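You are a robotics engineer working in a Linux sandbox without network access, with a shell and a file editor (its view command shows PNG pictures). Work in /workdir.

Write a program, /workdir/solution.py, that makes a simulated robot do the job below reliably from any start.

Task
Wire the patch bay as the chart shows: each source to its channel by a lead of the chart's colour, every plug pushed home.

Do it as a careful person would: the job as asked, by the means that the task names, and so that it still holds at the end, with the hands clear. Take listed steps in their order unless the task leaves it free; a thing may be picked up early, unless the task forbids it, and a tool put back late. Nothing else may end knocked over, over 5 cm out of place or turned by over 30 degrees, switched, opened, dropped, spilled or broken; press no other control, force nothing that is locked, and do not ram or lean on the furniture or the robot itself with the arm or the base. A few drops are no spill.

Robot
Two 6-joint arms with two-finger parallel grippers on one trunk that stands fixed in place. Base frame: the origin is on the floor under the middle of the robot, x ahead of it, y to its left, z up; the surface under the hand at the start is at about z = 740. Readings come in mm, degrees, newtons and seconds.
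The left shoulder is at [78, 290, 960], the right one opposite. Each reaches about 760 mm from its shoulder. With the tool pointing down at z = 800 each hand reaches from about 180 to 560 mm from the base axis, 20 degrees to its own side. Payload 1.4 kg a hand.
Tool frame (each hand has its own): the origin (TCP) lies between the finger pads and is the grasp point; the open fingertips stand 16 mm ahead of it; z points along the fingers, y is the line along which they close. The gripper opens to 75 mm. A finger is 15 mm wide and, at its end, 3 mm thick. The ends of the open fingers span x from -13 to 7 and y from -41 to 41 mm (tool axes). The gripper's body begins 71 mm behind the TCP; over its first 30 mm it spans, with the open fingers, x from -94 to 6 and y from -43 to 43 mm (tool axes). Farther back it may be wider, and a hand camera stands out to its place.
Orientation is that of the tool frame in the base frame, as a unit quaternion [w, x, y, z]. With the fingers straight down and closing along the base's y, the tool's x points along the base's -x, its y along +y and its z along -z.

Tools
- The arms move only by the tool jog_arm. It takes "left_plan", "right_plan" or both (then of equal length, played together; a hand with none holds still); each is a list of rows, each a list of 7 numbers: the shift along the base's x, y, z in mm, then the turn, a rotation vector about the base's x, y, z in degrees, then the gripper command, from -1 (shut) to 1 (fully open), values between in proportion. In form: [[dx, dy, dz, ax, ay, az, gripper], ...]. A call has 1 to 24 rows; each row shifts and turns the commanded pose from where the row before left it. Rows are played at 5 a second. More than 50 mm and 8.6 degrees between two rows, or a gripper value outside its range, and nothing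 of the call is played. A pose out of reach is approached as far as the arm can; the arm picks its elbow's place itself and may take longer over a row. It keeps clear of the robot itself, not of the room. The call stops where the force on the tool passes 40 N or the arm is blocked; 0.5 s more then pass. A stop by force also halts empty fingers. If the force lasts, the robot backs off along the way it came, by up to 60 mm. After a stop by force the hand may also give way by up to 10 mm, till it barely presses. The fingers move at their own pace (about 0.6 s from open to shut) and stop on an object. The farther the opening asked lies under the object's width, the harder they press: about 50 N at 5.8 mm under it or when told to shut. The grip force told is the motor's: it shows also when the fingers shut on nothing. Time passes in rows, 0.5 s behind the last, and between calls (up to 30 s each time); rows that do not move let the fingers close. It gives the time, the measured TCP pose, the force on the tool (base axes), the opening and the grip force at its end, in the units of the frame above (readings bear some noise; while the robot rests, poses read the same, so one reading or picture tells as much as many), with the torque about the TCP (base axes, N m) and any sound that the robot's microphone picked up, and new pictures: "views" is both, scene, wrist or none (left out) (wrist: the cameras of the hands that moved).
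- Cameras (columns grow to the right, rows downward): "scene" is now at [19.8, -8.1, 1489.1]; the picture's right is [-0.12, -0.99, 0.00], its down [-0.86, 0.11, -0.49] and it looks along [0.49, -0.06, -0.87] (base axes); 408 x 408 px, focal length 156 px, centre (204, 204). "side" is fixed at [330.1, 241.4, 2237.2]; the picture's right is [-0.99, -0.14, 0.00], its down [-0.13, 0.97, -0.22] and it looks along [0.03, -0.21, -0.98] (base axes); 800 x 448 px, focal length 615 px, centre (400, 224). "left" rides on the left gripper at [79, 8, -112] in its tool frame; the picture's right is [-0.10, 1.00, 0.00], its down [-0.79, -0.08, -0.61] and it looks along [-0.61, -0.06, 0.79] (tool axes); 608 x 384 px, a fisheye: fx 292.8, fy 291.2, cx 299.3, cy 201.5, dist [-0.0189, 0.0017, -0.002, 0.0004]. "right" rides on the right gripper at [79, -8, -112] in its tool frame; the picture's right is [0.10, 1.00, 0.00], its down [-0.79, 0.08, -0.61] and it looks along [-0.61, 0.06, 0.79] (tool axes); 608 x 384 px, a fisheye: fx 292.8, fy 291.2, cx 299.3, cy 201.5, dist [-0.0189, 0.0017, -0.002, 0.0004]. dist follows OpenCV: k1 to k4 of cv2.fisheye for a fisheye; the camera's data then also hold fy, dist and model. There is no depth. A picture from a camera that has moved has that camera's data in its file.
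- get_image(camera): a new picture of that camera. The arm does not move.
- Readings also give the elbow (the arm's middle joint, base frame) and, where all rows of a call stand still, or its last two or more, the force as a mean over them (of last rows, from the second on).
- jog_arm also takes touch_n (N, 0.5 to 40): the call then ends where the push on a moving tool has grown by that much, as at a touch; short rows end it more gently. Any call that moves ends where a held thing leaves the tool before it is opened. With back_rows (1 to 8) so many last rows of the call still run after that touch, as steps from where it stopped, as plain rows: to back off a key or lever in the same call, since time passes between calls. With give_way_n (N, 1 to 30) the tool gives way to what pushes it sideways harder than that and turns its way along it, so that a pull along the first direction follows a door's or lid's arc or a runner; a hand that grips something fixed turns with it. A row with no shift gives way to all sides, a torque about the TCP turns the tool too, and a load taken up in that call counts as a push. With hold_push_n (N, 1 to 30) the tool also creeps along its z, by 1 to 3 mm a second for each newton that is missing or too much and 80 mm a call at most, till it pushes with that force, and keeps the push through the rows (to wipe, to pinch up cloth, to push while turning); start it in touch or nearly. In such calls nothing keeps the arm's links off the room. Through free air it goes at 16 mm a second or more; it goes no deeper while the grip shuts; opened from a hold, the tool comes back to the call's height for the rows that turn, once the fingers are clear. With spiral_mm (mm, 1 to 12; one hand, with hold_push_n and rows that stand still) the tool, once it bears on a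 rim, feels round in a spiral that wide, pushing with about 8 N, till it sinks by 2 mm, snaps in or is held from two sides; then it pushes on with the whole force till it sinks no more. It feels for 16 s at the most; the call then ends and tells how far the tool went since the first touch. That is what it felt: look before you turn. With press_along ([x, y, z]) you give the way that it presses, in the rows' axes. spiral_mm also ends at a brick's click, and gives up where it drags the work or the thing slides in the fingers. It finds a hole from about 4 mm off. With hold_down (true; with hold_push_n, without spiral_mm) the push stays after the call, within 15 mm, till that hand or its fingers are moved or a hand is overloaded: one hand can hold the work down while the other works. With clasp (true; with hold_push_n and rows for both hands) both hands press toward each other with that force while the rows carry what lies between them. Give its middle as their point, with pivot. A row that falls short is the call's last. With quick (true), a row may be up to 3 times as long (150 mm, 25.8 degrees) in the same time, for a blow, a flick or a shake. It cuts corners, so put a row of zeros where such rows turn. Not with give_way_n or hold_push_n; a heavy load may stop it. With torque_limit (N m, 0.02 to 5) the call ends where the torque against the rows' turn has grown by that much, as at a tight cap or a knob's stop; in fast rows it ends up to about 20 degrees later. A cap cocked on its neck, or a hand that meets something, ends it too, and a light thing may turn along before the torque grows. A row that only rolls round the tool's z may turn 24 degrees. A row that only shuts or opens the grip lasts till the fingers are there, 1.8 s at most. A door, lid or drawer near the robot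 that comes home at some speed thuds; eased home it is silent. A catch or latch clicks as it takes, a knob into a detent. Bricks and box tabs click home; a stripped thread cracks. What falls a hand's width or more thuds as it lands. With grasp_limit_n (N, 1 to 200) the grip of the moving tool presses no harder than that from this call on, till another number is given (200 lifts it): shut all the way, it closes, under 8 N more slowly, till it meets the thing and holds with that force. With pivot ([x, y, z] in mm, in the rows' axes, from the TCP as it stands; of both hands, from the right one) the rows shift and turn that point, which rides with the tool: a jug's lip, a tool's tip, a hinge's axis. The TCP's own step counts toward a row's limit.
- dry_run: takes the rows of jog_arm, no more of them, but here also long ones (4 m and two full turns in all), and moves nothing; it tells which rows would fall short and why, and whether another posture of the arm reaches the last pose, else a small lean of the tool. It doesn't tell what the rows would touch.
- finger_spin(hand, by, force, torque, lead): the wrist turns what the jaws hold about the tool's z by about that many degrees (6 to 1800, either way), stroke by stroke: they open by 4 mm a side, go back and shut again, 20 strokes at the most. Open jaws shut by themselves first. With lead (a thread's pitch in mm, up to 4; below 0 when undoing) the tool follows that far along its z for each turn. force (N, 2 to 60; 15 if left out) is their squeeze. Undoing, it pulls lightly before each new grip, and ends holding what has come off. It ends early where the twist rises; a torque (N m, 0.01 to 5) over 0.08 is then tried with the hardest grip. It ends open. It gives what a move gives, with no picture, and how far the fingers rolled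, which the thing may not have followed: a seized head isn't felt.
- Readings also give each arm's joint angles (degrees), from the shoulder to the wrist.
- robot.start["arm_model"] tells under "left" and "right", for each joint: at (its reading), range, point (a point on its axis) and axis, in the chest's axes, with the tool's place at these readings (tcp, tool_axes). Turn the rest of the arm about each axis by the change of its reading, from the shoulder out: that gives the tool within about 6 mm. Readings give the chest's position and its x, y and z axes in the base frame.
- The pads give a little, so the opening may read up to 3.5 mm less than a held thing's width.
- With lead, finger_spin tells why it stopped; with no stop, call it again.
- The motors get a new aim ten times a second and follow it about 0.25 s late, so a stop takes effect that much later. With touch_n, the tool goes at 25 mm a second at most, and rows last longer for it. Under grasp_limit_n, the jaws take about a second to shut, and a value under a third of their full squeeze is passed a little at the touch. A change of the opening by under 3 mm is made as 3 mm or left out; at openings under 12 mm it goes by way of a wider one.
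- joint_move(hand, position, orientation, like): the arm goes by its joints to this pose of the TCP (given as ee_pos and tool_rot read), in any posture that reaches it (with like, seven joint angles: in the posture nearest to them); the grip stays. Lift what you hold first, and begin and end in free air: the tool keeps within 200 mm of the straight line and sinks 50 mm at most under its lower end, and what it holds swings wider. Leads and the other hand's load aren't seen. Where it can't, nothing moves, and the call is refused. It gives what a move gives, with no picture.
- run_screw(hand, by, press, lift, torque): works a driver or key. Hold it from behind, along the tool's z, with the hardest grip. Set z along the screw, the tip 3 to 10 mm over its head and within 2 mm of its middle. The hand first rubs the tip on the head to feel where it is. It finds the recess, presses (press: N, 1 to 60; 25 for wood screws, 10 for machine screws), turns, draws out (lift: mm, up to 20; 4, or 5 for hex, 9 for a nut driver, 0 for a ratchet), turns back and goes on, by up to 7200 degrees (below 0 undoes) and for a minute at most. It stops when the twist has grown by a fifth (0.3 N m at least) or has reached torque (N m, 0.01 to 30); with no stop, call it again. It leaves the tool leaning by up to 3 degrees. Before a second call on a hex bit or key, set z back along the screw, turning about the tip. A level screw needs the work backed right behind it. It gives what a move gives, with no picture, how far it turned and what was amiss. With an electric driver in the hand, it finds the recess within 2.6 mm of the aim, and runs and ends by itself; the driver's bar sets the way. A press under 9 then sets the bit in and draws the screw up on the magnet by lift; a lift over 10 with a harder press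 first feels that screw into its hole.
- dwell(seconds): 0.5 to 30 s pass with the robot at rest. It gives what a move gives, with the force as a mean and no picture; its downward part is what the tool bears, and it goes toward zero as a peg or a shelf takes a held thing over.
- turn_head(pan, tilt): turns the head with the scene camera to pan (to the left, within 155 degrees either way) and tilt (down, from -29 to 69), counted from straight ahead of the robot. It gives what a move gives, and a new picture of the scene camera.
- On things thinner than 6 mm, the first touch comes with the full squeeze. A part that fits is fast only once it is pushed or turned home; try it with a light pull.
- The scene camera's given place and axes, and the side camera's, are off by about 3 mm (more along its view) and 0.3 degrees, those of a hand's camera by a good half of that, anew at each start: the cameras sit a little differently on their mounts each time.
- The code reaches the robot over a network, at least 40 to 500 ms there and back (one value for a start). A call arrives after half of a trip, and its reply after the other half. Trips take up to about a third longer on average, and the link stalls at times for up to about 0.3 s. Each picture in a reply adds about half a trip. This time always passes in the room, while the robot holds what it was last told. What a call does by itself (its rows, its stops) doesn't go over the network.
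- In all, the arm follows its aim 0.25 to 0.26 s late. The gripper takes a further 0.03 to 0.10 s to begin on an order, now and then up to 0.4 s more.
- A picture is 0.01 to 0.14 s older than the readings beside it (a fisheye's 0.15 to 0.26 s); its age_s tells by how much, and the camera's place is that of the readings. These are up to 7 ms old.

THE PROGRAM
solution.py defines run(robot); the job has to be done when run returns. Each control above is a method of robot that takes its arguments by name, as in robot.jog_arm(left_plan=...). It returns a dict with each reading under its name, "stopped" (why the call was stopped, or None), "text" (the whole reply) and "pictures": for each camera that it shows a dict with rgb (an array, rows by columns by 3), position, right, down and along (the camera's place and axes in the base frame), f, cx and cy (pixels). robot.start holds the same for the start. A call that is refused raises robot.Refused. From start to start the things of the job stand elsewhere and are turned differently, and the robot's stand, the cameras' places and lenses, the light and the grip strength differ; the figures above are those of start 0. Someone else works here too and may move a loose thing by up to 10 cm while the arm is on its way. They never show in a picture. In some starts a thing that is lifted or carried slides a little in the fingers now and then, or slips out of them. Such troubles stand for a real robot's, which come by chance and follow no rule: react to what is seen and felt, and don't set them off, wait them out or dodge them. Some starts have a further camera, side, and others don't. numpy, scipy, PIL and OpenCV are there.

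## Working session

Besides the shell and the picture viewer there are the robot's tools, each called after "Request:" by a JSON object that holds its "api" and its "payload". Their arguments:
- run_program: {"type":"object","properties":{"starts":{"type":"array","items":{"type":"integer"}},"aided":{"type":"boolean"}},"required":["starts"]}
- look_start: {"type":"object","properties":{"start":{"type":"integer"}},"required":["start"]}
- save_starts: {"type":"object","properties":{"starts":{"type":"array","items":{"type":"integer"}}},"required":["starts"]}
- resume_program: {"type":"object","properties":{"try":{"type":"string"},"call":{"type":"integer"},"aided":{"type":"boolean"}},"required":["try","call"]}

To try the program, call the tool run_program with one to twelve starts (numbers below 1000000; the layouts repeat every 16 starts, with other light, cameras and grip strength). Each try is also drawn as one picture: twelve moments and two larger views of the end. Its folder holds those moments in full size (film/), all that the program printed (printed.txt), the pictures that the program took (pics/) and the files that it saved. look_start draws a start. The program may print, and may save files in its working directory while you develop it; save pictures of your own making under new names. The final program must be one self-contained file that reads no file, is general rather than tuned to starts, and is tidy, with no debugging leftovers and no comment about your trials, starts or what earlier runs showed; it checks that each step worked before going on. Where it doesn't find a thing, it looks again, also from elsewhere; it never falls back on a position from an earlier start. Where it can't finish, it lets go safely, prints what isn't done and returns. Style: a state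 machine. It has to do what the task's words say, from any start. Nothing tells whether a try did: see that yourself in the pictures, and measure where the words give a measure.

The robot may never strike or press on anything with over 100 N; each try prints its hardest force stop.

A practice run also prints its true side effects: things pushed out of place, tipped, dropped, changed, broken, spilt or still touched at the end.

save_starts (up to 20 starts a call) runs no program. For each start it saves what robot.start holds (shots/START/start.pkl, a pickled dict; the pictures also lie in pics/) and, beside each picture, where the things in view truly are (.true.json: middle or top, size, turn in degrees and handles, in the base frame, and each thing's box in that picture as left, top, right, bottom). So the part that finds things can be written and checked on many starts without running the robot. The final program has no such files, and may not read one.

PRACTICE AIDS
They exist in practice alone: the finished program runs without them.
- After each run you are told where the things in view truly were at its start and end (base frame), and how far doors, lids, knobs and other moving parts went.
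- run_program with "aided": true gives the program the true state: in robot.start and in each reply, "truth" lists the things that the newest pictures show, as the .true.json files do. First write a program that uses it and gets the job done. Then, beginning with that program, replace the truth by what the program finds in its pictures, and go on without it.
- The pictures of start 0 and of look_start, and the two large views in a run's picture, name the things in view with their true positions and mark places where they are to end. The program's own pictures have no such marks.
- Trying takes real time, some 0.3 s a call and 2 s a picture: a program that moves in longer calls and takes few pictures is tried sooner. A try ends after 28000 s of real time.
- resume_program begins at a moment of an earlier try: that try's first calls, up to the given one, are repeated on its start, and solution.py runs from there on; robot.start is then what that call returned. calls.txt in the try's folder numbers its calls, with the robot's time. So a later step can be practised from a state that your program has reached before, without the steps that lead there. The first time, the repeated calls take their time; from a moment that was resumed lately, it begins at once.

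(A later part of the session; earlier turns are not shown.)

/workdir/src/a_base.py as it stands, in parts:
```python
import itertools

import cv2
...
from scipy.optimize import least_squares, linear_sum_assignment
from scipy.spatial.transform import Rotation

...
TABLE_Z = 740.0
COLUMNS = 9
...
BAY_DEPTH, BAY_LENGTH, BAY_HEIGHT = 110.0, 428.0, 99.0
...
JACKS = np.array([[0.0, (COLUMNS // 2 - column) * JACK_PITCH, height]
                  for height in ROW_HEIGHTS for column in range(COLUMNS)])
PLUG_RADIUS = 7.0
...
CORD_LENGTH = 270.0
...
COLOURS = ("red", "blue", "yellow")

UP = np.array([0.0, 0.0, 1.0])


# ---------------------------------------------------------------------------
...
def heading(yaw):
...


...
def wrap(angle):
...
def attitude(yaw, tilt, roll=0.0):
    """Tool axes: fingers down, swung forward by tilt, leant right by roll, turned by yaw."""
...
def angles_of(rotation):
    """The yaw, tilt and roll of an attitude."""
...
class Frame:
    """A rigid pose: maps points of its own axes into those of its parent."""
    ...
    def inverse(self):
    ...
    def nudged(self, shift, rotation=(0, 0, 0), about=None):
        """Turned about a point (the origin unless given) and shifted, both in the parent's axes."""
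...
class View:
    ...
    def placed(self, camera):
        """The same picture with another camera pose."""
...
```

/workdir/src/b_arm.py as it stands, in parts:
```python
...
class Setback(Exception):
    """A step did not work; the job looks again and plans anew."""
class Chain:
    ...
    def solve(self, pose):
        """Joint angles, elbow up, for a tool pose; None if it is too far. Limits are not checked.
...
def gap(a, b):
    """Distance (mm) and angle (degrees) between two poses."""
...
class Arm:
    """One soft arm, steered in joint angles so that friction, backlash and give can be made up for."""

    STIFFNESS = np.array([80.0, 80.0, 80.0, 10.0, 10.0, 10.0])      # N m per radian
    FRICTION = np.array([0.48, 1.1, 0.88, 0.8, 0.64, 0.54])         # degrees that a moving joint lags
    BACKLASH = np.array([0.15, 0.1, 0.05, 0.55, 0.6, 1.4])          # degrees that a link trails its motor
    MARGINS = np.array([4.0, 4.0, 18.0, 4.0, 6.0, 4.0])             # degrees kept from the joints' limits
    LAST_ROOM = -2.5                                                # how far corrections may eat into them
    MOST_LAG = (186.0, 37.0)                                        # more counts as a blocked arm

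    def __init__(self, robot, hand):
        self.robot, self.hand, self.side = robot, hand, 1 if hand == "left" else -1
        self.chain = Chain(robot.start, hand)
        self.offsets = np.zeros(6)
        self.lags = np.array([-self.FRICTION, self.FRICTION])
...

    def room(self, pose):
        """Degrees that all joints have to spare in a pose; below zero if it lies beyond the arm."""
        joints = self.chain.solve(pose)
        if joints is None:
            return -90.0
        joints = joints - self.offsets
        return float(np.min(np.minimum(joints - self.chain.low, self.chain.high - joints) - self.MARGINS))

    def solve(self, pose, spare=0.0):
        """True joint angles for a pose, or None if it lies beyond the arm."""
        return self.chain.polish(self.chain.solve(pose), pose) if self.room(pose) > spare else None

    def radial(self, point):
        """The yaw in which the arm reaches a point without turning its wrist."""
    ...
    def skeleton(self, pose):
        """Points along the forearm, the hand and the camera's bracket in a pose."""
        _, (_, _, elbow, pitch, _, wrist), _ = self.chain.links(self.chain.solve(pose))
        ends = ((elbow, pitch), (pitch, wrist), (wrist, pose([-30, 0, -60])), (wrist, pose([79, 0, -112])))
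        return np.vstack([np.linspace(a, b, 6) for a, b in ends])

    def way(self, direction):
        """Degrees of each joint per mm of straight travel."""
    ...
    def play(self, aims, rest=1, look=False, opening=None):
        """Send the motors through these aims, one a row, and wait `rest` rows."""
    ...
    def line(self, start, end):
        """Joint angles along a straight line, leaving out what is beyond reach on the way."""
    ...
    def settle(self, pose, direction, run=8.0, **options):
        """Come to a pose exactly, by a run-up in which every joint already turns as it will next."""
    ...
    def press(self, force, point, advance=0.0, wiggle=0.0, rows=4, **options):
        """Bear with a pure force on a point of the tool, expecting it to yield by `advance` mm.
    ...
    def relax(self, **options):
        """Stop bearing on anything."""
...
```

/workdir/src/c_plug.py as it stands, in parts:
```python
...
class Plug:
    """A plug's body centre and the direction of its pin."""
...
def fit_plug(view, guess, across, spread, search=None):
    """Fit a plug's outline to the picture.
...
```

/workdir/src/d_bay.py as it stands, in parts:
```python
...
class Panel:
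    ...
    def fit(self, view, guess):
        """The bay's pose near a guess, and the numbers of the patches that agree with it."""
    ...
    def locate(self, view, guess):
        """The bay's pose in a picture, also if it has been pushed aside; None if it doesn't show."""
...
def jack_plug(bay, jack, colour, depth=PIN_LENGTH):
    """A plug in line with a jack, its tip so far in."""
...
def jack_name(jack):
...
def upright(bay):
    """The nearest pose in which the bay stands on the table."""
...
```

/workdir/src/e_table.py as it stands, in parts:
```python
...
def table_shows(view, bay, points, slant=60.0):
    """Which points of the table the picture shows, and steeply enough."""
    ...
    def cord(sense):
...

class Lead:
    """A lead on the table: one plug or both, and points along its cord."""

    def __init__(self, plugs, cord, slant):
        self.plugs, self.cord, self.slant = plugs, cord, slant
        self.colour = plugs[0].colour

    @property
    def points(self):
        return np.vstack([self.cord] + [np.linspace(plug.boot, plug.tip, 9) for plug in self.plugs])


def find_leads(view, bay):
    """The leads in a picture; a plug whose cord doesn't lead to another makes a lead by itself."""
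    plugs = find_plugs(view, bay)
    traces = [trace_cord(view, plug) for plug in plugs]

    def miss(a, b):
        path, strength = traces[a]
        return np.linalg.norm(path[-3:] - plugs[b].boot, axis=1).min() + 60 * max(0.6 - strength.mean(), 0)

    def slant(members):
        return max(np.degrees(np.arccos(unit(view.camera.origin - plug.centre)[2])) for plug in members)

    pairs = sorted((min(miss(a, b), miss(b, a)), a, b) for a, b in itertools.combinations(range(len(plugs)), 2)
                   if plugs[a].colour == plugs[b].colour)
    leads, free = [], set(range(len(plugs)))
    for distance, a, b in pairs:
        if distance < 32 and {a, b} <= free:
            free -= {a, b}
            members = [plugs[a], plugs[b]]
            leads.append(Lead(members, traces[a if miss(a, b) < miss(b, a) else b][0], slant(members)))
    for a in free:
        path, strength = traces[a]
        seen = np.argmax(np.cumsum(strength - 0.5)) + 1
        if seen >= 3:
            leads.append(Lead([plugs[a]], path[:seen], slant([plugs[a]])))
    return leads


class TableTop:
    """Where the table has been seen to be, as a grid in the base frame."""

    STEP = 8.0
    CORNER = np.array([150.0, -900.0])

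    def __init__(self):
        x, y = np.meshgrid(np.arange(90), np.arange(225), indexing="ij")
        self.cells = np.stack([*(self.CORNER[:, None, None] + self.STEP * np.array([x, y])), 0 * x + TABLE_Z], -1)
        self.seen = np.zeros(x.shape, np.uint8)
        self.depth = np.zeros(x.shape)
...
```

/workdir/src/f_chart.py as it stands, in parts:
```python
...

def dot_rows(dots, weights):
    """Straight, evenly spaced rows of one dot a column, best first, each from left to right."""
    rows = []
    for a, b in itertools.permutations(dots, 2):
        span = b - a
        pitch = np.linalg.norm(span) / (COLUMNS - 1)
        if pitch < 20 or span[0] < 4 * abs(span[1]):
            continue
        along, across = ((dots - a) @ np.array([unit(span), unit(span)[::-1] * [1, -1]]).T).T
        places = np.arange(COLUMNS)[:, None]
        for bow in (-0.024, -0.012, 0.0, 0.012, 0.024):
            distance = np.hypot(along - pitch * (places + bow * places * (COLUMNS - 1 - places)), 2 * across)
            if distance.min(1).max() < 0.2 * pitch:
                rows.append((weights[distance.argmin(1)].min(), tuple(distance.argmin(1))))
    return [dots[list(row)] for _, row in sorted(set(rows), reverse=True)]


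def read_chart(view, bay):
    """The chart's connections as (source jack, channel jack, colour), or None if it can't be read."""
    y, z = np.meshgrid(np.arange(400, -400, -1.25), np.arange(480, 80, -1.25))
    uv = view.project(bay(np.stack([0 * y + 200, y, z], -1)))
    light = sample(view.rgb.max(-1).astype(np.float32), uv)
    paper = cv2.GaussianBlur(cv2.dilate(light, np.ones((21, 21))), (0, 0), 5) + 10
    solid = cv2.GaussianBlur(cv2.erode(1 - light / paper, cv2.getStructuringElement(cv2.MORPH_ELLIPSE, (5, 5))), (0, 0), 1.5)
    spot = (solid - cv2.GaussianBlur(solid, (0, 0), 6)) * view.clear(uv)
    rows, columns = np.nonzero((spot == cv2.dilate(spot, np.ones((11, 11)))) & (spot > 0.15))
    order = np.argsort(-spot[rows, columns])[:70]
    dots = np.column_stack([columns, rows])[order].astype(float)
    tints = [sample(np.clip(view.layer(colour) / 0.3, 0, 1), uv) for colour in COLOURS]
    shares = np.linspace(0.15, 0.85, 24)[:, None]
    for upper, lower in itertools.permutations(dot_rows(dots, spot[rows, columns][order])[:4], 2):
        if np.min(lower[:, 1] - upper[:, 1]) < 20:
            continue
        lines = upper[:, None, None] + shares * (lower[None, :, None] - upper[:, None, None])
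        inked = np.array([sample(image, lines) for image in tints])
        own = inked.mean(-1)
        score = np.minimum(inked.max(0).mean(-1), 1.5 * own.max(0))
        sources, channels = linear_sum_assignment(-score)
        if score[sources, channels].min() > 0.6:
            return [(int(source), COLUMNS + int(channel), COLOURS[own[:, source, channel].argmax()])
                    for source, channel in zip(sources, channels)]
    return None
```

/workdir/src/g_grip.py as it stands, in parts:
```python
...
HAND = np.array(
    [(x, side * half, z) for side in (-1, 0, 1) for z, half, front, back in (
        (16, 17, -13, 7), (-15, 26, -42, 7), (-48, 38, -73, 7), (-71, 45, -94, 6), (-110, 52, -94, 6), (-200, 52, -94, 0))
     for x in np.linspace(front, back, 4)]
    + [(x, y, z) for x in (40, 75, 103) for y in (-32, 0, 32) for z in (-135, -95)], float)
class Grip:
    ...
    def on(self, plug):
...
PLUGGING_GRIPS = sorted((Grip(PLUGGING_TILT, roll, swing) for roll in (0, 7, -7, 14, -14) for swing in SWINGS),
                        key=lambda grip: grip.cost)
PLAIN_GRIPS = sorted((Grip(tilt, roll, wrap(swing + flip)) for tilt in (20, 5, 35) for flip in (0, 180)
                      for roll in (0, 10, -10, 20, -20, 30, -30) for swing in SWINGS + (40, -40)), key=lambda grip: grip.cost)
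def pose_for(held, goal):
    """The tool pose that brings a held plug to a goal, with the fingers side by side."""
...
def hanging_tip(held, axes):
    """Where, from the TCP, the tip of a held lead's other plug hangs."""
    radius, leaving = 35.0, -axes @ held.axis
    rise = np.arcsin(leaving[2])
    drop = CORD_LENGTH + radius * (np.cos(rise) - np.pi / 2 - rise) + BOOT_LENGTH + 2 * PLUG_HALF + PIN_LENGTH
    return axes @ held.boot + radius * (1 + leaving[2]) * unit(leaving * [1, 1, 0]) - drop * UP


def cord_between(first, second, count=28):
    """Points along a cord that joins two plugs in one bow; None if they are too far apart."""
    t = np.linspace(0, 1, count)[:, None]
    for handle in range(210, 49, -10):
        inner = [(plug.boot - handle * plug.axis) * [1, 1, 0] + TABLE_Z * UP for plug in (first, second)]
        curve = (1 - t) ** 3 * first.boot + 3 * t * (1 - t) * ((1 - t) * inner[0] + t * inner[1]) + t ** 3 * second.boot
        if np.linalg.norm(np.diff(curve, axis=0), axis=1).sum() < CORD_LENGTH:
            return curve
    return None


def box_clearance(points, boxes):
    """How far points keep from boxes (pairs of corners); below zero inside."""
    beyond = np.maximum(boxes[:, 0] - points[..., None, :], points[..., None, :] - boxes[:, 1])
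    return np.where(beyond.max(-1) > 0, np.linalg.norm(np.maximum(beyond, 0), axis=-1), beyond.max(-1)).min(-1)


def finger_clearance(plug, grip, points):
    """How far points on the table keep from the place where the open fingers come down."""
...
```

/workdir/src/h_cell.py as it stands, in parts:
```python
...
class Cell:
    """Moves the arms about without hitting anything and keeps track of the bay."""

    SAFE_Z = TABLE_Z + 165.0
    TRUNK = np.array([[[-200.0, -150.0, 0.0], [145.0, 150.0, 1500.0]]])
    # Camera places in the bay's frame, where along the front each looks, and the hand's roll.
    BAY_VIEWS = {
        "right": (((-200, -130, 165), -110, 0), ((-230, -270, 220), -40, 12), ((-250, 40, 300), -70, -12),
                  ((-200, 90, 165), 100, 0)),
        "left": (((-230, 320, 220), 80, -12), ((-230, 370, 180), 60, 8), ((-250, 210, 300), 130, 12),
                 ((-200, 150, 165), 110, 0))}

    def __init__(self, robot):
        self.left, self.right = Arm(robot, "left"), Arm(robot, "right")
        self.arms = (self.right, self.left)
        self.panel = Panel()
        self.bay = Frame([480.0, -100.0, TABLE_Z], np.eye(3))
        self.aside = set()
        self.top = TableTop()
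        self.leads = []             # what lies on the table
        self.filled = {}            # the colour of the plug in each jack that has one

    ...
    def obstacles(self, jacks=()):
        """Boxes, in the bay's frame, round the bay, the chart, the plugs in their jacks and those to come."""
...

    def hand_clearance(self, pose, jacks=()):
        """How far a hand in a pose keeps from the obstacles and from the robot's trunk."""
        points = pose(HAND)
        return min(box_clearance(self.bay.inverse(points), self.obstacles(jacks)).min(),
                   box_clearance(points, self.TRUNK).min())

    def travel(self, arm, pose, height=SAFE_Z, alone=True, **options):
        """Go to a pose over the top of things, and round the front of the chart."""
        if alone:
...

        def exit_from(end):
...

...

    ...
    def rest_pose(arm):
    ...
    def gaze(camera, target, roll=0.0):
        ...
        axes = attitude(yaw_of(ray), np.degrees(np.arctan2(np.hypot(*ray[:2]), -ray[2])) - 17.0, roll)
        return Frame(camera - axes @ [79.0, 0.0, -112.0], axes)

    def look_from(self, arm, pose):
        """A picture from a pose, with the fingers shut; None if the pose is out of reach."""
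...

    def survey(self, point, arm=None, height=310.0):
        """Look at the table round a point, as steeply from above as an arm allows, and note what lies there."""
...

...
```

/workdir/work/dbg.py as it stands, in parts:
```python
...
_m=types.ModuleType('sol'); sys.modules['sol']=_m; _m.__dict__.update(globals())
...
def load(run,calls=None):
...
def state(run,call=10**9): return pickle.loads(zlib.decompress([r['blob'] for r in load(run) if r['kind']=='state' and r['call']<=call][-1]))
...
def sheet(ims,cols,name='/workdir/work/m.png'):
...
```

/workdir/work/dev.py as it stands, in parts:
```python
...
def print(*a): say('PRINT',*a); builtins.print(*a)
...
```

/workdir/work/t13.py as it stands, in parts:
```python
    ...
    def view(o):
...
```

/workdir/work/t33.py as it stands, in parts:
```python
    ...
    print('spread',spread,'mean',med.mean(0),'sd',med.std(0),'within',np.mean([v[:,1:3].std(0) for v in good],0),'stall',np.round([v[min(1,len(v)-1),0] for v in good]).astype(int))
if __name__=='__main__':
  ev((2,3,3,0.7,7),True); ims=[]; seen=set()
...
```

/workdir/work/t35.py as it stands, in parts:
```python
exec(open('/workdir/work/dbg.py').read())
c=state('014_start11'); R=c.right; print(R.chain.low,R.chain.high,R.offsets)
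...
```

```bash
cd /workdir && cp -r src /tmp/src_bak1 && python3 - <<'EOF'
def sub(p,a,b,n=1):
    s=open(p).read(); assert s.count(a)>=1,(p,a); open(p,'w').write(s.replace(a,b))
def cut(p,a,b,new):
    s=open(p).read(); i=s.index(a); j=s.index(b,i) if b else len(s); open(p,'w').write(s[:i]+new+s[j:])
sub('src/a_base.py',"import itertools\n","import collections\nimport enum\nimport itertools\n")
sub('src/a_base.py',"from scipy.spatial.transform","from scipy.spatial import ConvexHull\nfrom scipy.spatial.distance import cdist\nfrom scipy.spatial.transform")
sub('src/a_base.py','UP = np.array([0.0, 0.0, 1.0])\n','UP = np.array([0.0, 0.0, 1.0])\nCAMERA = np.array([79.0, 0.0, -112.0])      # in the tool\'s frame\n')
sub('src/b_arm.py',"[4.0, 4.0, 18.0, 4.0, 6.0, 4.0])  ","[4.0, 4.0, 10.0, 4.0, 6.0, 4.0])  ")
cut('src/b_arm.py','    def room(self','    def solve(self, pose, spare','''    def room(self, pose):
        """Degrees that all joints have to spare in a pose; below zero if it lies beyond the arm.

        Each 2 mm between the hand's camera and the robot's own stand count as a degree.
        """
        joints = self.chain.solve(pose)
        if joints is None:
            return -90.0
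        joints, (x, _, z) = joints - self.offsets, pose(CAMERA)
        spare = np.minimum(joints - self.chain.low, self.chain.high - joints) - self.MARGINS
        return float(min(spare.min(), (x - np.interp(z, (880, 910), (202, 158))) / 2))

''')
sub('src/b_arm.py',"pose([79, 0, -112])","pose(CAMERA)")
cut('src/e_table.py','class Lead:','def find_leads','''class Lead:
    """A lead as it lies or will lie: its plugs on the table, points along its cord, and the jack that holds one end."""

    def __init__(self, colour, plugs, cord, jack=None, slant=0.0):
        self.colour, self.plugs, self.cord, self.jack, self.slant = colour, plugs, cord, jack, slant

    @property
    def plug_points(self):
        return np.reshape([np.linspace(plug.boot, plug.tip, 9) for plug in self.plugs], (-1, 3))

    @property
    def points(self):
        return np.vstack([self.cord, self.plug_points])

    def has(self, plug):
        return self.colour == plug.colour and any(plug.gap(own) < 28 for own in self.plugs)


''')
sub('src/e_table.py',"Lead(members, traces[a if miss(a, b) < miss(b, a) else b][0], slant(members))","Lead(plugs[a].colour, members, traces[a if miss(a, b) < miss(b, a) else b][0], slant=slant(members))")
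sub('src/e_table.py',"Lead([plugs[a]], path[:seen], slant([plugs[a]]))","Lead(plugs[a].colour, [plugs[a]], path[:seen], slant=slant([plugs[a]]))")
cut('src/e_table.py','\n\nclass TableTop',None,'')
sub('src/f_chart.py','def dot_rows','Wire = collections.namedtuple("Wire", "source channel colour")\n\n\ndef dot_rows')
sub('src/f_chart.py','''"""The chart's connections as (source jack, channel jack, colour), or None if it can't be read."""''','''"""The chart's wires, or None if it can't be read."""''')
sub('src/f_chart.py',"return [(int(source)","return [Wire(int(source)")
sub('src/g_grip.py',"radius, leaving = 35.0,","radius, leaving = 55.0,")
cut('src/g_grip.py','def cord_between','def box_clearance','''def cord_between(first, second):
    """Points along a cord that joins two plugs in one bow."""
    t = np.linspace(0, 1, 28)[:, None]
    for handle in range(210, 0, -10):
        inner = [(plug.boot - handle * plug.axis) * [1, 1, 0] + TABLE_Z * UP for plug in (first, second)]
        curve = (1 - t) ** 3 * first.boot + 3 * t * (1 - t) * ((1 - t) * inner[0] + t * inner[1]) + t ** 3 * second.boot
        if np.linalg.norm(np.diff(curve, axis=0), axis=1).sum() < CORD_LENGTH:
            break
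    return curve


''')
p='src/h_cell.py'
sub(p,"    TRUNK = np.array([[[-200.0, -150.0, 0.0], [145.0, 150.0, 1500.0]]])\n","")
sub(p,"        self.top = TableTop()\n","")
sub(p,"[79.0, 0.0, -112.0]","CAMERA")
cut(p,'    def hand_clearance','    def travel','''    def hand_clearance(self, pose, jacks=()):
        """How far a hand in a pose keeps from the obstacles."""
        return box_clearance((self.bay.inverse @ pose)(HAND), self.obstacles(jacks)).min()

''')
cut(p,'    def survey',None,'''    def survey(self, point, arm=None, yaw=0.0, height=310.0):
        """Look at the table round a point, as steeply from above as an arm allows, and note what lies there."""
        arms = sorted(self.arms, key=lambda other: (other is not arm, -other.side * point[1]))
        for tilts, arm, share in itertools.product(((-10, -5, 0, 5), (10, 15, 20, 25, 30)), arms, (0.0, 0.5, 1.0)):
            for tilt in tilts:
                facing = yaw + share * (arm.radial(point) - yaw)
                camera = point * [1, 1, 0] + (TABLE_Z + height) * UP - height * np.tan(np.radians(tilt + 16)) * heading(facing)
                axes = attitude(facing, tilt)
                pose = Frame(camera - axes @ CAMERA, axes)
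                if self.hand_clearance(pose) > 30 and self.look_from(arm, pose) is not None:
                    self.note(arm.view)
                    return

    def note(self, view):
        """Bring the list of leads up to date with a picture."""
        def missing(plug):
            around = plug.centre + 35 * np.array([heading(yaw) for yaw in range(0, 360, 45)])
            return table_shows(view, self.bay, around, 48.0).all() and not any(lead.has(plug) for lead in seen)

        seen = [lead for lead in find_leads(view, self.bay) if lead.slant < 52]
        self.leads = [lead for lead in self.leads if lead.jack is not None or not any(map(missing, lead.plugs))]
        for lead in seen:
            same = [old for old in self.leads if old not in seen and any(map(old.has, lead.plugs))]
            if not any(old.jack is not None or len(old.plugs) > len(lead.plugs) or old.slant + 12 < lead.slant > 40
                       for old in same):
                self.leads = [old for old in self.leads if old not in same] + [lead]

    def half_plugged(self, jack, plug):
        """The lead that runs from a jack to a plug on the table."""
        return Lead(plug.colour, [plug], cord_between(plug, jack_plug(self.bay, jack, plug.colour)), jack)

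    def loop(self, wire):
        """The lead of a finished wire."""
        return Lead(wire.colour, [], cord_between(*(jack_plug(self.bay, jack, wire.colour) for jack in wire[:2])))
''')
EOF
cat > src/i_fitter.py <<'EOF'


# ---------------------------------------------------------------------------
# Handling the leads
# ---------------------------------------------------------------------------

class Fitter(Cell):
    """Picks plugs up, carries and lays their leads, and pushes them into the jacks."""

    LANE = -125.0                   # bay x along which leads are carried and laid
    HOME_DEPTH = 28.0               # a pin that shows deeper than this is home
    FORCES = (14.0, 19.0, 24.0) + (28.0,) * 7
    HOLD_FORCE = 28.0
    NUDGES = ((0, 0), (0, 0), (0, 2.5), (0, -2.5), (2.5, 0), (-2.5, 0))

    def __init__(self, robot):
        super().__init__(robot)
        self.seen_bay = self.bay    # as the working hand's last picture shows it
        self.holder = None          # the arm that is at the bay's top

    # -- picking up and putting down

    @staticmethod
    def hover(pose):
        return pose.nudged(45 * UP + 10 * np.cross(pose.axes[:, 1], UP))

    def pick(self, arm, plug, grip, raised):
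        """Take a plug from the table, or from the cords on which it may lie raised, and lift it a little."""
        self.travel(arm, self.hover(grip.on(plug)), look=True, opening=grip.opening)
        for reach in (18, 9, 9):
            guess = Plug(plug.colour, [*plug.centre[:2], TABLE_Z + PLUG_RADIUS + 2 * raised], heading(plug.yaw))
            shifts = np.arange(-reach, reach + 1, 1.5)
            found = fit_plug(arm.view, guess, np.cross(UP, guess.axis), (14, 14, 1.2 + 2 * raised, 14, 1.5 + 3 * raised),
                             (shifts[::2], shifts, (0,), (-14, -7, 0, 7, 14), (0,)))
            if found.quality < 0.55:
                raise Setback(f"the {plug.colour} plug isn't where it was")
            surprise, plug = found.gap(plug) + abs(wrap(found.yaw - plug.yaw)), found
            if surprise < 18:
                break
            arm.move(self.hover(grip.on(plug)), look=True)
        pose = grip.on(plug)
        arm.settle(pose.nudged(15 * UP), -UP, run=10, rest=0)
        arm.move(pose.nudged(-4 * UP), speed=12, rest=0)
        arm.play([arm.reading], rest=0)
        arm.grip(0.0)
        if grip.askew and arm.width > 13.2:
            arm.grip(arm.width + 8)
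            arm.grip(0.0)
        if not 10.0 < arm.width < 14.5:
            arm.grip(grip.opening)
            raise Setback(f"the fingers didn't close on the {plug.colour} plug alone")
        arm.gripped = arm.held = grip.held(plug.colour)
        arm.move(pose.nudged(40 * UP), speed=20, rest=0)

    def see_held(self, arm):
        """Find the plug between the fingers in the newest picture."""
        found = fit_plug(arm.view.placed(arm.mount), arm.gripped, np.array([0.0, 1.0, 0.0]), (3, 3, 3, 0.7, 7),
                         ((-6, 0, 6), np.arange(-4, 5), np.arange(-7, 8), (0,), np.arange(-15, 16, 3)))
        if arm.width < 9 or found.quality < 0.45:
            raise Setback(f"the {found.colour} plug doesn't show between the fingers")
        arm.held = found

    def put_down(self, arm, spot):
        """Set the held plug on the table and let go."""
        pose = pose_for(arm.held, spot)
        arm.move(pose.nudged(25 * UP), pose.nudged(-3 * UP), speed=15, rest=0)
        arm.held = None
        arm.play([arm.reading], rest=0)
        arm.grip(26.0)
        arm.move(pose.nudged(45 * UP), speed=25, rest=0)

    # -- carrying

    @staticmethod
    def hanging(arm, held, point, height):
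        """A pose in which the lead's other plug hangs with its tip at a height over a point, or None."""
        for tilt in (55, 42, 68, 30):
            axes = attitude(arm.radial(point), tilt)
            pose = Frame(point * [1, 1, 0] + (TABLE_Z + height) * UP - hanging_tip(held, axes), axes)
            if arm.room(pose) > 0:
                return pose
        return None

    def carry(self, arm, start, goal):
        """Lift the held lead clear of the table and take it round the bay to hang over a point."""
        x, y, _ = self.bay.inverse(start)
        first = np.array([min(x, 20), y if x < -40 else np.sign(y) * max(abs(y), BAY_LENGTH / 2 + 80), 0])
        last = self.bay.inverse(goal)
        corners = [first]
        if abs(first[1] - last[1]) > 60:
            corners.append([min(self.LANE, first[0]), first[1], 0])
        corners = self.bay(corners + [last])
        poses = [arm.pose.nudged(max(TABLE_Z + 130 - arm.pose.origin[2], 0) * UP)]
        for a, b in zip(corners, corners[1:]):
            for point in np.linspace(a, b, int(np.linalg.norm(b - a) / 70) + 2)[:-1]:
                poses += list(filter(None, (self.hanging(arm, arm.held, point, height) for height in (60, 40, 20, -10))))[:1]
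        end = self.hanging(arm, arm.held, goal, 25)
        if end is None:
            raise Setback(f"the {arm.hand} arm can't lift the lead there")
        arm.move(*poses, end, speed=30, rest=5)

    @staticmethod
    def lay(arm, landing, end, **options):
        """Lower a hanging lead so that its other plug tips over into the landing; then go on to a pose."""
        touching = arm.pose.nudged(-25 * UP)
        arm.move(touching, touching.nudged(-45 * landing.axis - 45 * UP), end, speed=18, **options)

    def bring(self, arm, end, **options):
        """Take a plug whose lead is in a jack already along the lane to a pose."""
        middle = self.bay.inverse((arm.pose.origin + end.origin) / 2)
        middle = self.bay([min(middle[0], self.LANE + 10), middle[1], max(middle[2], 100)])
        arm.move(Frame(middle, attitude(*(angles_of(arm.pose.axes) + angles_of(end.axes)) / 2)), end, speed=22, **options)

    # -- plugging in

    def over_jack(self, held, jack):
        """The pose from which the hand looks at the jack before it goes down to it."""
        plug = jack_plug(self.bay, jack, held.colour, -28)
        return pose_for(held, plug).nudged((TABLE_Z + 135 - plug.centre[2]) * UP)

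    def see_bay(self, arm, anew=False):
        """Find the bay in the newest picture."""
        bay, agreeing = (None, ()) if anew else self.panel.fit(arm.view, self.seen_bay)
        if len(agreeing) < 12:
            bay = self.panel.locate(arm.view, self.bay if anew else self.seen_bay)
        if bay is None:
            raise Setback("the bay's front doesn't show")
        self.seen_bay = bay
        if anew and gap(upright(bay), self.bay)[0] > 12:
            self.bay = upright(bay)

    def tip_place(self, arm, jack):
        """Where the held plug's tip is from the jack's mouth, in the bay's axes."""
        self.see_bay(arm)
        self.see_held(arm)
        return self.seen_bay.inverse(arm.pose(arm.held.tip)) - JACKS[jack]

    def at_jack(self, held, jack, depth, offset=np.zeros(3)):
        return pose_for(held, jack_plug(self.seen_bay, jack, held.colour, depth)).nudged(self.seen_bay.axes @ offset)

    def enter(self, arm, jack):
        """From over a jack, bring the pin into its mouth."""
        self.see_bay(arm, anew=True)
        self.see_held(arm)
        lower = self.at_jack(arm.held, jack, -22)
        arm.move(lower.nudged((arm.pose.origin[2] - lower.origin[2]) * UP), lower, speed=20, rest=0)
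        for nudge in self.NUDGES:
            offset = np.array([0, *nudge])
            for _ in range(5):
                arm.settle(self.at_jack(arm.held, jack, -5, offset), self.seen_bay.axes[:, 0], look=True)
                miss = self.tip_place(arm, jack) - offset - [-5, 0, 0]
                askew = np.linalg.norm(np.cross(arm.pose.axes @ arm.held.axis, self.seen_bay.axes[:, 0]))
                if np.hypot(*miss[1:]) < 1.3 and abs(miss[0]) < 4 and askew < 0.04:
                    break
            inward = self.seen_bay.axes[:, 0]
            arm.play([arm.aim + step * arm.way(inward) for step in np.linspace(0, 10 - miss[0], 5)[1:]], rest=0)
            arm.press(6.0 * inward, arm.pose(arm.held.tip), advance=7, look=True)
            depth, *aside = self.tip_place(arm, jack)
            if depth > 7.5 and np.hypot(*aside) < 2.5:
                return
            arm.relax(rest=0)
        raise Setback(f"the plug didn't find {jack_name(jack)}")

    def hold_pose(self, arm, jack, beside):
        """A pose in which a hand can press on the bay's top while the other is in the pose `beside`, or None."""
        bones, options = self.other(arm).skeleton(beside), []
        for y, yaw, tilt in itertools.product(np.linspace(-190, 190, 20), (-90, -65, -40), (10, 25, 40)):
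            away = arm.side * (y - JACKS[jack, 1])
            if away > 0:
                options.append((abs(away - 110) / 100 + tilt / 60 + (yaw + 90) / 100, y, arm.side * yaw, tilt))
        for _, y, yaw, tilt in sorted(options):
            axes = self.bay.axes @ attitude(yaw, tilt)
            pose = Frame(self.bay([BAY_DEPTH / 2, y, BAY_HEIGHT]) - axes @ [0, 0, 17], axes)
            if arm.room(pose) > 2 and arm.room(pose.nudged(45 * UP)) > 0 and cdist(arm.skeleton(pose), bones).min() > 135:
                return pose
        return None

    def hold_bay(self, arm, jack):
        """Press on the bay's top, so that it stays put while the other hand pushes."""
        beside = self.other(arm).pose
        pose = (self.hold_pose(arm, jack, beside)
                or self.hold_pose(arm, jack, pose_for(PLUGGING_GRIPS[0].held("red"), jack_plug(self.bay, jack, "red", 12))))
        if pose is None:
            raise Setback("no hand can hold the bay")
        self.aside.discard(arm.hand)
        self.holder = arm
        arm.move(pose.nudged(self.bay.axes @ [-30, arm.side * 110, 90]), pose.nudged(40 * UP), opening=1.0, rest=0)
        arm.move(pose.nudged(-5 * UP), speed=15, rest=0)
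        arm.press(-self.HOLD_FORCE * UP, arm.pose([0, 0, 17]), advance=1)

    def let_go_bay(self):
        arm = self.holder
        arm.relax(rest=0)
        arm.move(arm.pose.nudged(40 * UP), self.rest_pose(arm), rest=0)
        self.holder = None
        self.aside.add(arm.hand)

    def seat(self, arm, jack):
        """Push the entered plug home, harder and harder, and once more when it seems to be there."""
        self.hold_bay(self.other(arm), jack)
        last = 0.0
        for force in self.FORCES:
            arm.press(force * self.seen_bay.axes[:, 0], arm.pose(arm.held.tip), advance=4, wiggle=2.5, look=True)
            depth = self.tip_place(arm, jack)[0]
            if last > self.HOME_DEPTH and depth < last + 1.5:
                break
            last = depth
        arm.relax()
        self.let_go_bay()

    def release(self, arm):
        """Let go of a plug in its jack and draw back to look at it."""
        arm.held = None
        arm.grip(23.0)
        back = -self.seen_bay.axes[:, 0]
        arm.move(arm.pose.nudged(14 * UP + 5 * back), arm.pose.nudged(70 * UP + 20 * back), speed=20, look=True)

    def depth_seen(self, view, jack, colour):
        """How deep a picture shows a plug in its jack, or None if it shows none there."""
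        bay = self.seen_bay
        found = fit_plug(view, jack_plug(bay, jack, colour), bay.axes[:, 1], (12, 0.7, 0.7, 1.5, 1.5),
                         (np.arange(-24, 3, 2), (0,), (0,), (0,), (0,)))
        return float(bay.inverse(found.tip)[0]) if found.quality > 0.55 else None

    def regrip(self, arm, jack, colour, depth):
        """From over it, take hold again of a plug that is part of the way in its jack."""
        held = PLUGGING_GRIPS[0].held(colour)
        pose = self.at_jack(held, jack, depth - 2)
        arm.settle(pose.nudged(25 * UP), -UP, look=True, opening=26.0)
        self.see_bay(arm)
        arm.settle(self.at_jack(held, jack, depth - 2), -UP, run=15)
        arm.grip(0.0, look=True)
        arm.gripped = arm.held = held
        self.tip_place(arm, jack)
EOF
cat > src/j_plan.py <<'EOF'


# ---------------------------------------------------------------------------
# Planning
# ---------------------------------------------------------------------------

Hold = collections.namedtuple("Hold", "cost arm plug grip")
Move = collections.namedtuple("Move", "cost lead jack takers hold landing")
NO_HOLD = Hold(np.inf, None, None, None)


def cheapest(options, default=None):
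    return min(options, key=lambda option: option[0], default=default)


def nearness(a, b, reach):
    """From 0, for sets of points that keep `reach` apart as seen from above, to 1 where they touch."""
    return 1 - cdist(a[:, :2], b[:, :2]).min(initial=reach) / reach


def clash(new, old):
    """What it costs to lay one lead where another lies: plugs get buried, lie on cords or can be mixed up."""
    plugs, others = new.plug_points, old.plug_points
    return (6 * nearness(np.vstack([new.cord, plugs]), others, 32) + 2.5 * nearness(plugs, old.cord, 30)
            + bool(old.plugs) * nearness(new.cord, old.cord, 15) + 3 * (new.colour == old.colour) * nearness(plugs, others, 90))


class Planner(Fitter):
    """Chooses the next move.

    A plug in a source's jack bars the way to the channel beneath, so each lead goes into its
    channel first, and its other plug lies on the table until the channel under its source is filled.
    """

    # Where that plug comes to lie: its centre from the channel's jack, and its yaw.
    LANDINGS = ((-135, 95, 60), (-135, 160, 72), (-125, 235, 88))
    SHIFT_COST = 6.0
    BEAM = 1500

    def __init__(self, robot):
        super().__init__(robot)
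        self.chart = []
        self.dropped = set()        # wires that have been given up
        self.table = None           # the outline of where things have been seen to lie
        self.failures = []          # holds that didn't work
        self.reaches = {}

    @property
    def wires_left(self):
        return [wire for wire in self.chart if wire.source not in self.filled and wire not in self.dropped]

    @property
    def loops(self):
        return [self.loop(wire) for wire in self.chart if wire.source in self.filled]

    def loose(self, colour):
        """The loose leads of a colour, the surest first."""
        leads = [lead for lead in self.leads if lead.colour == colour and lead.jack is None]
        return sorted((lead for lead in leads if len(lead.plugs) == 2 or lead.plugs[0].quality > 0.7 and len(lead.cord) > 8),
                      key=lambda lead: -sum(plug.quality for plug in lead.plugs))

    def wanted(self, colour):
        return sum(wire.colour == colour and wire.channel not in self.filled for wire in self.wires_left)

    def note_table(self):
        corners = self.bay([(x, y, 0) for x in (-140, BAY_DEPTH) for y in (-BAY_LENGTH / 2, BAY_LENGTH / 2)])
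        self.table = ConvexHull(np.vstack([corners] + [lead.points for lead in self.leads if len(lead.plugs) == 2])[:, :2])

    def brink(self, lead):
        """What it costs to lay a lead's plugs beyond where the table is known to be."""
        beyond = lead.plug_points[:, :2] @ self.table.equations[:, :2].T + self.table.equations[:, 2]
        return (max(beyond.max(), 0) / 15) ** 2

    # -- what the arms can do

    def takers(self, jack):
        """The arms that can plug a jack while the other holds the bay."""
        key = (jack, tuple(self.bay.origin))
        if key not in self.reaches:
            held = PLUGGING_GRIPS[0].held("red")
            poses = [self.over_jack(held, jack)] + [pose_for(held, jack_plug(self.bay, jack, "red", depth)) for depth in (-22, 30, 12)]
            rooms = {arm: min(map(arm.room, poses)) for arm in self.arms}
            able = [arm for arm in self.arms if rooms[arm] > 0 and self.hold_pose(self.other(arm), jack, poses[-1])]
            self.reaches[key] = [arm for arm in able if rooms[arm] > 5] or able
        return self.reaches[key]

    def surroundings(self, plug):
        """Points of the other plugs and the cords round a plug."""
        parts = [np.zeros((0, 3))]
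        for lead in self.leads + self.loops:
            parts.append(lead.cord[np.linalg.norm(lead.cord - plug.boot, axis=1) > 25] if plug in lead.plugs else lead.cord)
            parts += [np.linspace(other.boot, other.tip, 12) + side * np.cross(UP, other.axis)
                      for other in lead.plugs if other is not plug for side in (-5, 5)]
        points = np.vstack(parts)
        return points[np.linalg.norm((points - plug.centre)[:, :2], axis=1) < 70]

    def best_hold(self, arm, plug, grips, around=np.zeros((0, 3))):
        """The best of some grips for a plug on the table."""
        best = NO_HOLD
        for grip in grips:
            if grip.cost >= best.cost:
                break
            pose = grip.on(plug)
            room = arm.room(pose)
            if room < 2 or arm.room(self.hover(pose)) < 0 or self.hand_clearance(pose) < 6:
                continue
            cost = grip.cost + max(1 - room / 10, 0) + 2 * np.clip(1 - finger_clearance(plug, grip, around) / 6, 0, 1.5)
            cost += sum(0.7 + 1.5 * (old.grip is grip) for old in self.failures if old.arm is arm and old.plug.gap(plug) < 25)
            best = cheapest([best, Hold(cost, arm, plug, grip)])
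        return best

    def holds(self, lead):
        """For each arm, the best way to take a lead so that it can be plugged in."""
        around = {plug: self.surroundings(plug) for plug in lead.plugs}
        return {arm: cheapest((self.best_hold(arm, plug, PLUGGING_GRIPS, around[plug]) for plug in lead.plugs), NO_HOLD)
                for arm in self.arms}

    # -- the order of work

    def landings(self, wire):
        """Ways in which a lead may lie when one plug is in the wire's channel."""
        for (x, y, yaw), side in itertools.product(self.LANDINGS, (1, -1)):
            centre = self.bay([x, JACKS[wire.channel, 1] + side * y, PLUG_RADIUS])
            yield self.half_plugged(wire.channel, Plug(wire.colour, centre, self.bay.axes @ heading(side * yaw)))

    def move(self, lead, holds, jack, takers, landing=None, extra=0.0):
        """The move that brings a lead to a jack; without a hold, the lead must be shifted for the takers first."""
        hold = cheapest((holds[arm] for arm in takers), NO_HOLD)
        if hold.cost > self.SHIFT_COST:
            return Move(self.SHIFT_COST + extra + 50 * (not takers), lead, jack, takers, None, landing)
        return Move(hold.cost + extra, lead, jack, takers, hold, landing)

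    def options(self):
        """All moves that may come up, each with what it uses up, what bars it and what it leaves on the table."""
        wires, held, options, stock = self.wires_left, PLUGGING_GRIPS[0].held("red"), [], {}
        for colour in COLOURS:
            known = self.loose(colour)
            known = known[:max(sum(len(lead.plugs) == 2 for lead in known), self.wanted(colour))]
            unknown = [Lead(colour, [], np.zeros((0, 3))) for _ in range(self.wanted(colour) - len(known))]
            stock[colour] = {lead: self.holds(lead) for lead in known + unknown}
        for wire in wires:
            bars, loop = [other for other in wires if other.channel == wire.source + COLUMNS], self.loop(wire)
            for half in [lead for lead in self.leads if lead.jack == wire.channel]:
                options.append((self.move(half, self.holds(half), wire.source, self.takers(wire.source)), [half], bars, loop))
            for half in [] if wire.channel in self.filled else self.landings(wire):
                plug = half.plugs[0]
                swung = [Plug(plug.colour, plug.centre, heading(plug.yaw + swing)) for swing in (-15, 15)]
                cost = np.mean([min([self.best_hold(arm, plug, PLUGGING_GRIPS).cost for arm in self.takers(wire.source)]
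                                    + [self.SHIFT_COST]) for plug in swung])
                options.append((Move(0.0, half, wire.source, None, None, None), [half], bars, loop))
                takers = [arm for arm in self.takers(wire.channel) if self.hanging(arm, held, plug.tip, 35)]
                for lead, holds in stock[wire.colour].items():
                    extra = cost + self.brink(half) + 2 * (len(lead.plugs) == 1)
                    options.append((self.move(lead, holds, wire.channel, takers, plug, extra), [wire, lead], [], half))
        present = [lead for leads in stock.values() for lead in leads] + self.loops
        present += [lead for lead in self.leads if lead.jack is not None]
        return options, present + [wire for wire in wires if wire.channel not in self.filled]

    def next_move(self):
        """The first move of the cheapest order that a beam search finds, or None if there is none."""
        options, present = self.options()
        if not options:
            return None
        things = list(dict.fromkeys(present + [left for *_, left in options]))
        uses, bars, leaves = (np.array([[thing in group for thing in things] for group in groups], np.float32)
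                              for groups in zip(*[(used, barred, [left]) for _, used, barred, left in options]))
        clashes = {new: [clash(new, old) + 0.3 * (None not in (new.jack, old.jack)) if isinstance(old, Lead) else 0.0
                         for old in things] for new in {left for *_, left in options}}
        prices = np.array([clashes[left] for *_, left in options], np.float32) * (1 - uses)
        laid = np.array([isinstance(thing, Lead) and not thing.plugs for thing in things])
        prices += 0.4 * np.outer([move.hold is None and move.landing is not None for move, *_ in options], laid)
        base = np.array([move.cost for move, *_ in options])
        states = np.array([[thing in present for thing in things]], np.float32)
        costs, firsts = np.zeros(1), None
        while True:
            rows, columns = np.nonzero((states @ uses.T == uses.sum(1)) & (states @ bars.T == 0))
            if not len(rows):
                return None if firsts is None else options[firsts[0]][0]
            totals = costs[rows] + base[columns] + (states @ prices.T)[rows, columns]
            order = np.argsort(totals, kind="stable")[:6 * self.BEAM]
            following = states[rows[order]] - uses[columns[order]] + leaves[columns[order]]
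            keep = np.sort(np.unique(np.packbits(following > 0, axis=1), axis=0, return_index=True)[1])[:self.BEAM]
            firsts = columns[order[keep]] if firsts is None else firsts[rows[order[keep]]]
            states, costs = following[keep], totals[order[keep]]

    # -- shifting a lead to where it can be taken

    def spots(self, lead, takers):
        """Ways to lay a lead along the lane, best first, in which the takers can pick up its first plug."""
        others, spots = [other for other in self.leads + self.loops if other is not lead], []
        for x, y, yaw in itertools.product((-150, -125, -100), range(-420, 421, 30), range(-120, 121, 20)):
            plug = Plug(lead.colour, self.bay([x, y, PLUG_RADIUS]), self.bay.axes @ heading(yaw))
            if lead.jack is not None:
                laid = self.half_plugged(lead.jack, plug)
                if plug.gap(jack_plug(self.bay, lead.jack, lead.colour)) > 220:
                    continue
            elif abs(yaw) >= 40:
                back = -np.sign(yaw)
                last = Plug(lead.colour, self.bay([self.LANE + 10, y + back * 290, PLUG_RADIUS]), back * self.bay.axes[:, 1])
                laid = Lead(lead.colour, [plug, last], cord_between(plug, last))
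            else:
                continue
            pose = PLUGGING_GRIPS[0].on(plug)
            room = max(min(arm.room(pose), arm.room(self.hover(pose))) for arm in takers)
            if room > 3 and self.hand_clearance(pose) > 12:
                alone = Lead(lead.colour, [plug], np.zeros((0, 3)))
                cost = sum(clash(alone, other) + 0.25 * clash(laid, other) for other in others)
                spots.append((cost + self.brink(laid) + 2 * max(1 - room / 15, 0), laid))
        return sorted(spots, key=lambda spot: spot[0])

    def best_spot(self, arm, held, spots):
        """The first of the spots that an arm can serve with a plug held so."""
        for cost, laid in spots:
            pose = pose_for(held, laid.plugs[0])
            if (min(arm.room(pose), arm.room(pose.nudged(45 * UP))) > 3 and self.hand_clearance(pose) > 12
                    and all(self.hanging(arm, held, last.tip, 35) for last in laid.plugs[1:])):
                return cost, laid
        return np.inf, None

    def hold_for_shift(self, lead, takers):
        """The best way to take a lead so that it can be laid down again for the takers."""
        spots, holds = self.spots(lead, takers), []
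        for arm, plug, flipped in itertools.product(self.arms, lead.plugs, (False, True)):
            grips = [grip for grip in PLAIN_GRIPS if (abs(grip.swing) > 90) == flipped]
            hold = self.best_hold(arm, plug, grips, self.surroundings(plug))
            if hold.grip:
                holds.append(hold._replace(cost=hold.cost + self.best_spot(arm, hold.grip.held(lead.colour), spots)[0]))
        return cheapest(holds, NO_HOLD)
EOF
cat > work/t37.py <<'EOF'
exec(open('/workdir/work/dbg.py').read())
CH=[Wire(0,10,'red'),Wire(1,12,'red'),Wire(2,9,'red'),Wire(3,14,'blue'),Wire(4,11,'blue'),Wire(5,16,'blue'),Wire(6,13,'yellow'),Wire(7,17,'yellow'),Wire(8,15,'yellow')]
_m.TableTop=type('TableTop',(),{})
def mk(s):
    run=glob.glob(f'/workdir/runs/01[01]_start{s}')[0]; o=state(run); c=object.__new__(Planner); c.__dict__.update(o.__dict__)
    c.chart=CH; c.dropped=set(); c.failures=[]; c.reaches={}; c.filled={}
    c.leads=[Lead(col,[Plug(col,*p,0.9) for p in ps],cord) for col,ps,cord in pickle.load(open(f'/workdir/work/leads{s}.pkl','rb'))]
    c.leads=[l for l in c.leads if len(l.plugs)==2 or len(l.cord)>12]
    c.note_table(); return c
def jn(j): return 'UL'[j//9]+str(j%9+1)
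def plot(c,lab):
    im=np.full((230,540,3),235,np.uint8); P=lambda p:np.round(c.bay.inverse(p)[...,[1,0]]*-0.5+[280,110]).astype(np.int32)
    cv2.fillPoly(im,[P(c.bay([(0,214,0),(110,214,0),(110,-214,0),(0,-214,0)]))],(120,120,120))
    h=c.table.points[c.table.vertices]; cv2.polylines(im,[P(np.c_[h,0*h[:,0]])],True,(180,180,180))
    for l in c.leads+c.loops:
        col=dict(red=(220,0,0),blue=(0,60,255),yellow=(200,160,0))[l.colour]; cv2.polylines(im,[P(l.cord)],False,col,1,cv2.LINE_AA)
        for p in l.plugs: cv2.line(im,P(p.centre-17*p.axis).tolist(),P(p.centre+17*p.axis).tolist(),col,5); cv2.line(im,P(p.centre).tolist(),P(p.tip).tolist(),(0,0,0),1)
    cv2.putText(im,lab,(150,20),0,0.5,(0,0,0),1); return im
if __name__=='__main__':
 ims=[]
 for s in map(int,sys.argv[1:]):
  c=mk(s); out=[]; t=time.time(); first=plot(c,'start %d'%s)
  print(s,c.bay.origin,' '.join(jn(j)+''.join(a.hand[0] for a in c.takers(j)) for j in range(18)))
  for n in range(30):
    m=c.next_move()
    if m is None: break
    if not m.lead.plugs:
        out.append('unknown '+m.lead.colour); c.filled[m.jack]=m.lead.colour; c.leads.append(c.half_plugged(m.jack,m.landing)); continue
    loc='(%d,%d)'%tuple(c.bay.inverse(m.lead.plugs[0].centre)[:2])
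    if m.hold is None:
        h=c.hold_for_shift(m.lead,m.takers)
        if h.grip is None or not np.isfinite(h.cost): out.append('STUCK'+loc); break
        cost,laid=c.best_spot(h.arm,h.grip.held('red'),c.spots(m.lead,m.takers)); c.leads.remove(m.lead); c.leads.append(laid)
        out.append('shift %s%s %s(%d,%d,%d) c%.1f->(%d,%d,%d)'%(m.lead.colour[0],loc,h.arm.hand[0],h.grip.tilt,h.grip.roll,h.grip.swing,h.cost,*c.bay.inverse(laid.plugs[0].centre)[:2],laid.plugs[0].yaw))
    else:
        c.leads.remove(m.lead); c.filled[m.jack]=m.lead.colour
        if m.landing: c.leads.append(c.half_plugged(m.jack,m.landing))
        out.append('%s%s%s c%.1f'%(jn(m.jack),m.hold.arm.hand[0],loc+'->%d'%c.bay.inverse(m.landing.centre)[1] if m.landing else '',m.cost))
    if len(sys.argv)==2: ims.append(plot(c,out[-1]))
  print('   %.0fs'%(time.time()-t),' | '.join(out)); ims.append(first)
 sheet(ims,3)
EOF
python3 work/t37.py 0
```

```text
0 [466.53 -89.09 740.  ] U1l U2rl U3rl U4rl U5rl U6rl U7rl U8r U9r L1rl L2rl L3rl L4rl L5rl L6rl L7rl L8r L9r
   7s L4r(-132,-195)->-191 c1.4 | L8r(-142,73)->-292 c0.0 | L6l(-151,277)->116 c0.0 | U4r c0.0 | L1l(12,324)->336 c0.0 | L2r(164,-318)->227 c2.0 | U1l c0.0 | U2l c0.0 | U6r c0.0 | L9r(-51,-286)->-271 c1.5 | U8r c0.0 | L7l(-27,291)->72 c0.0 | U9r c3.0 | L5l(212,302)->235 c0.5 | U7r c0.0 | L3r(62,-286)->248 c0.6 | U5r c0.0 | U3r c0.0
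```

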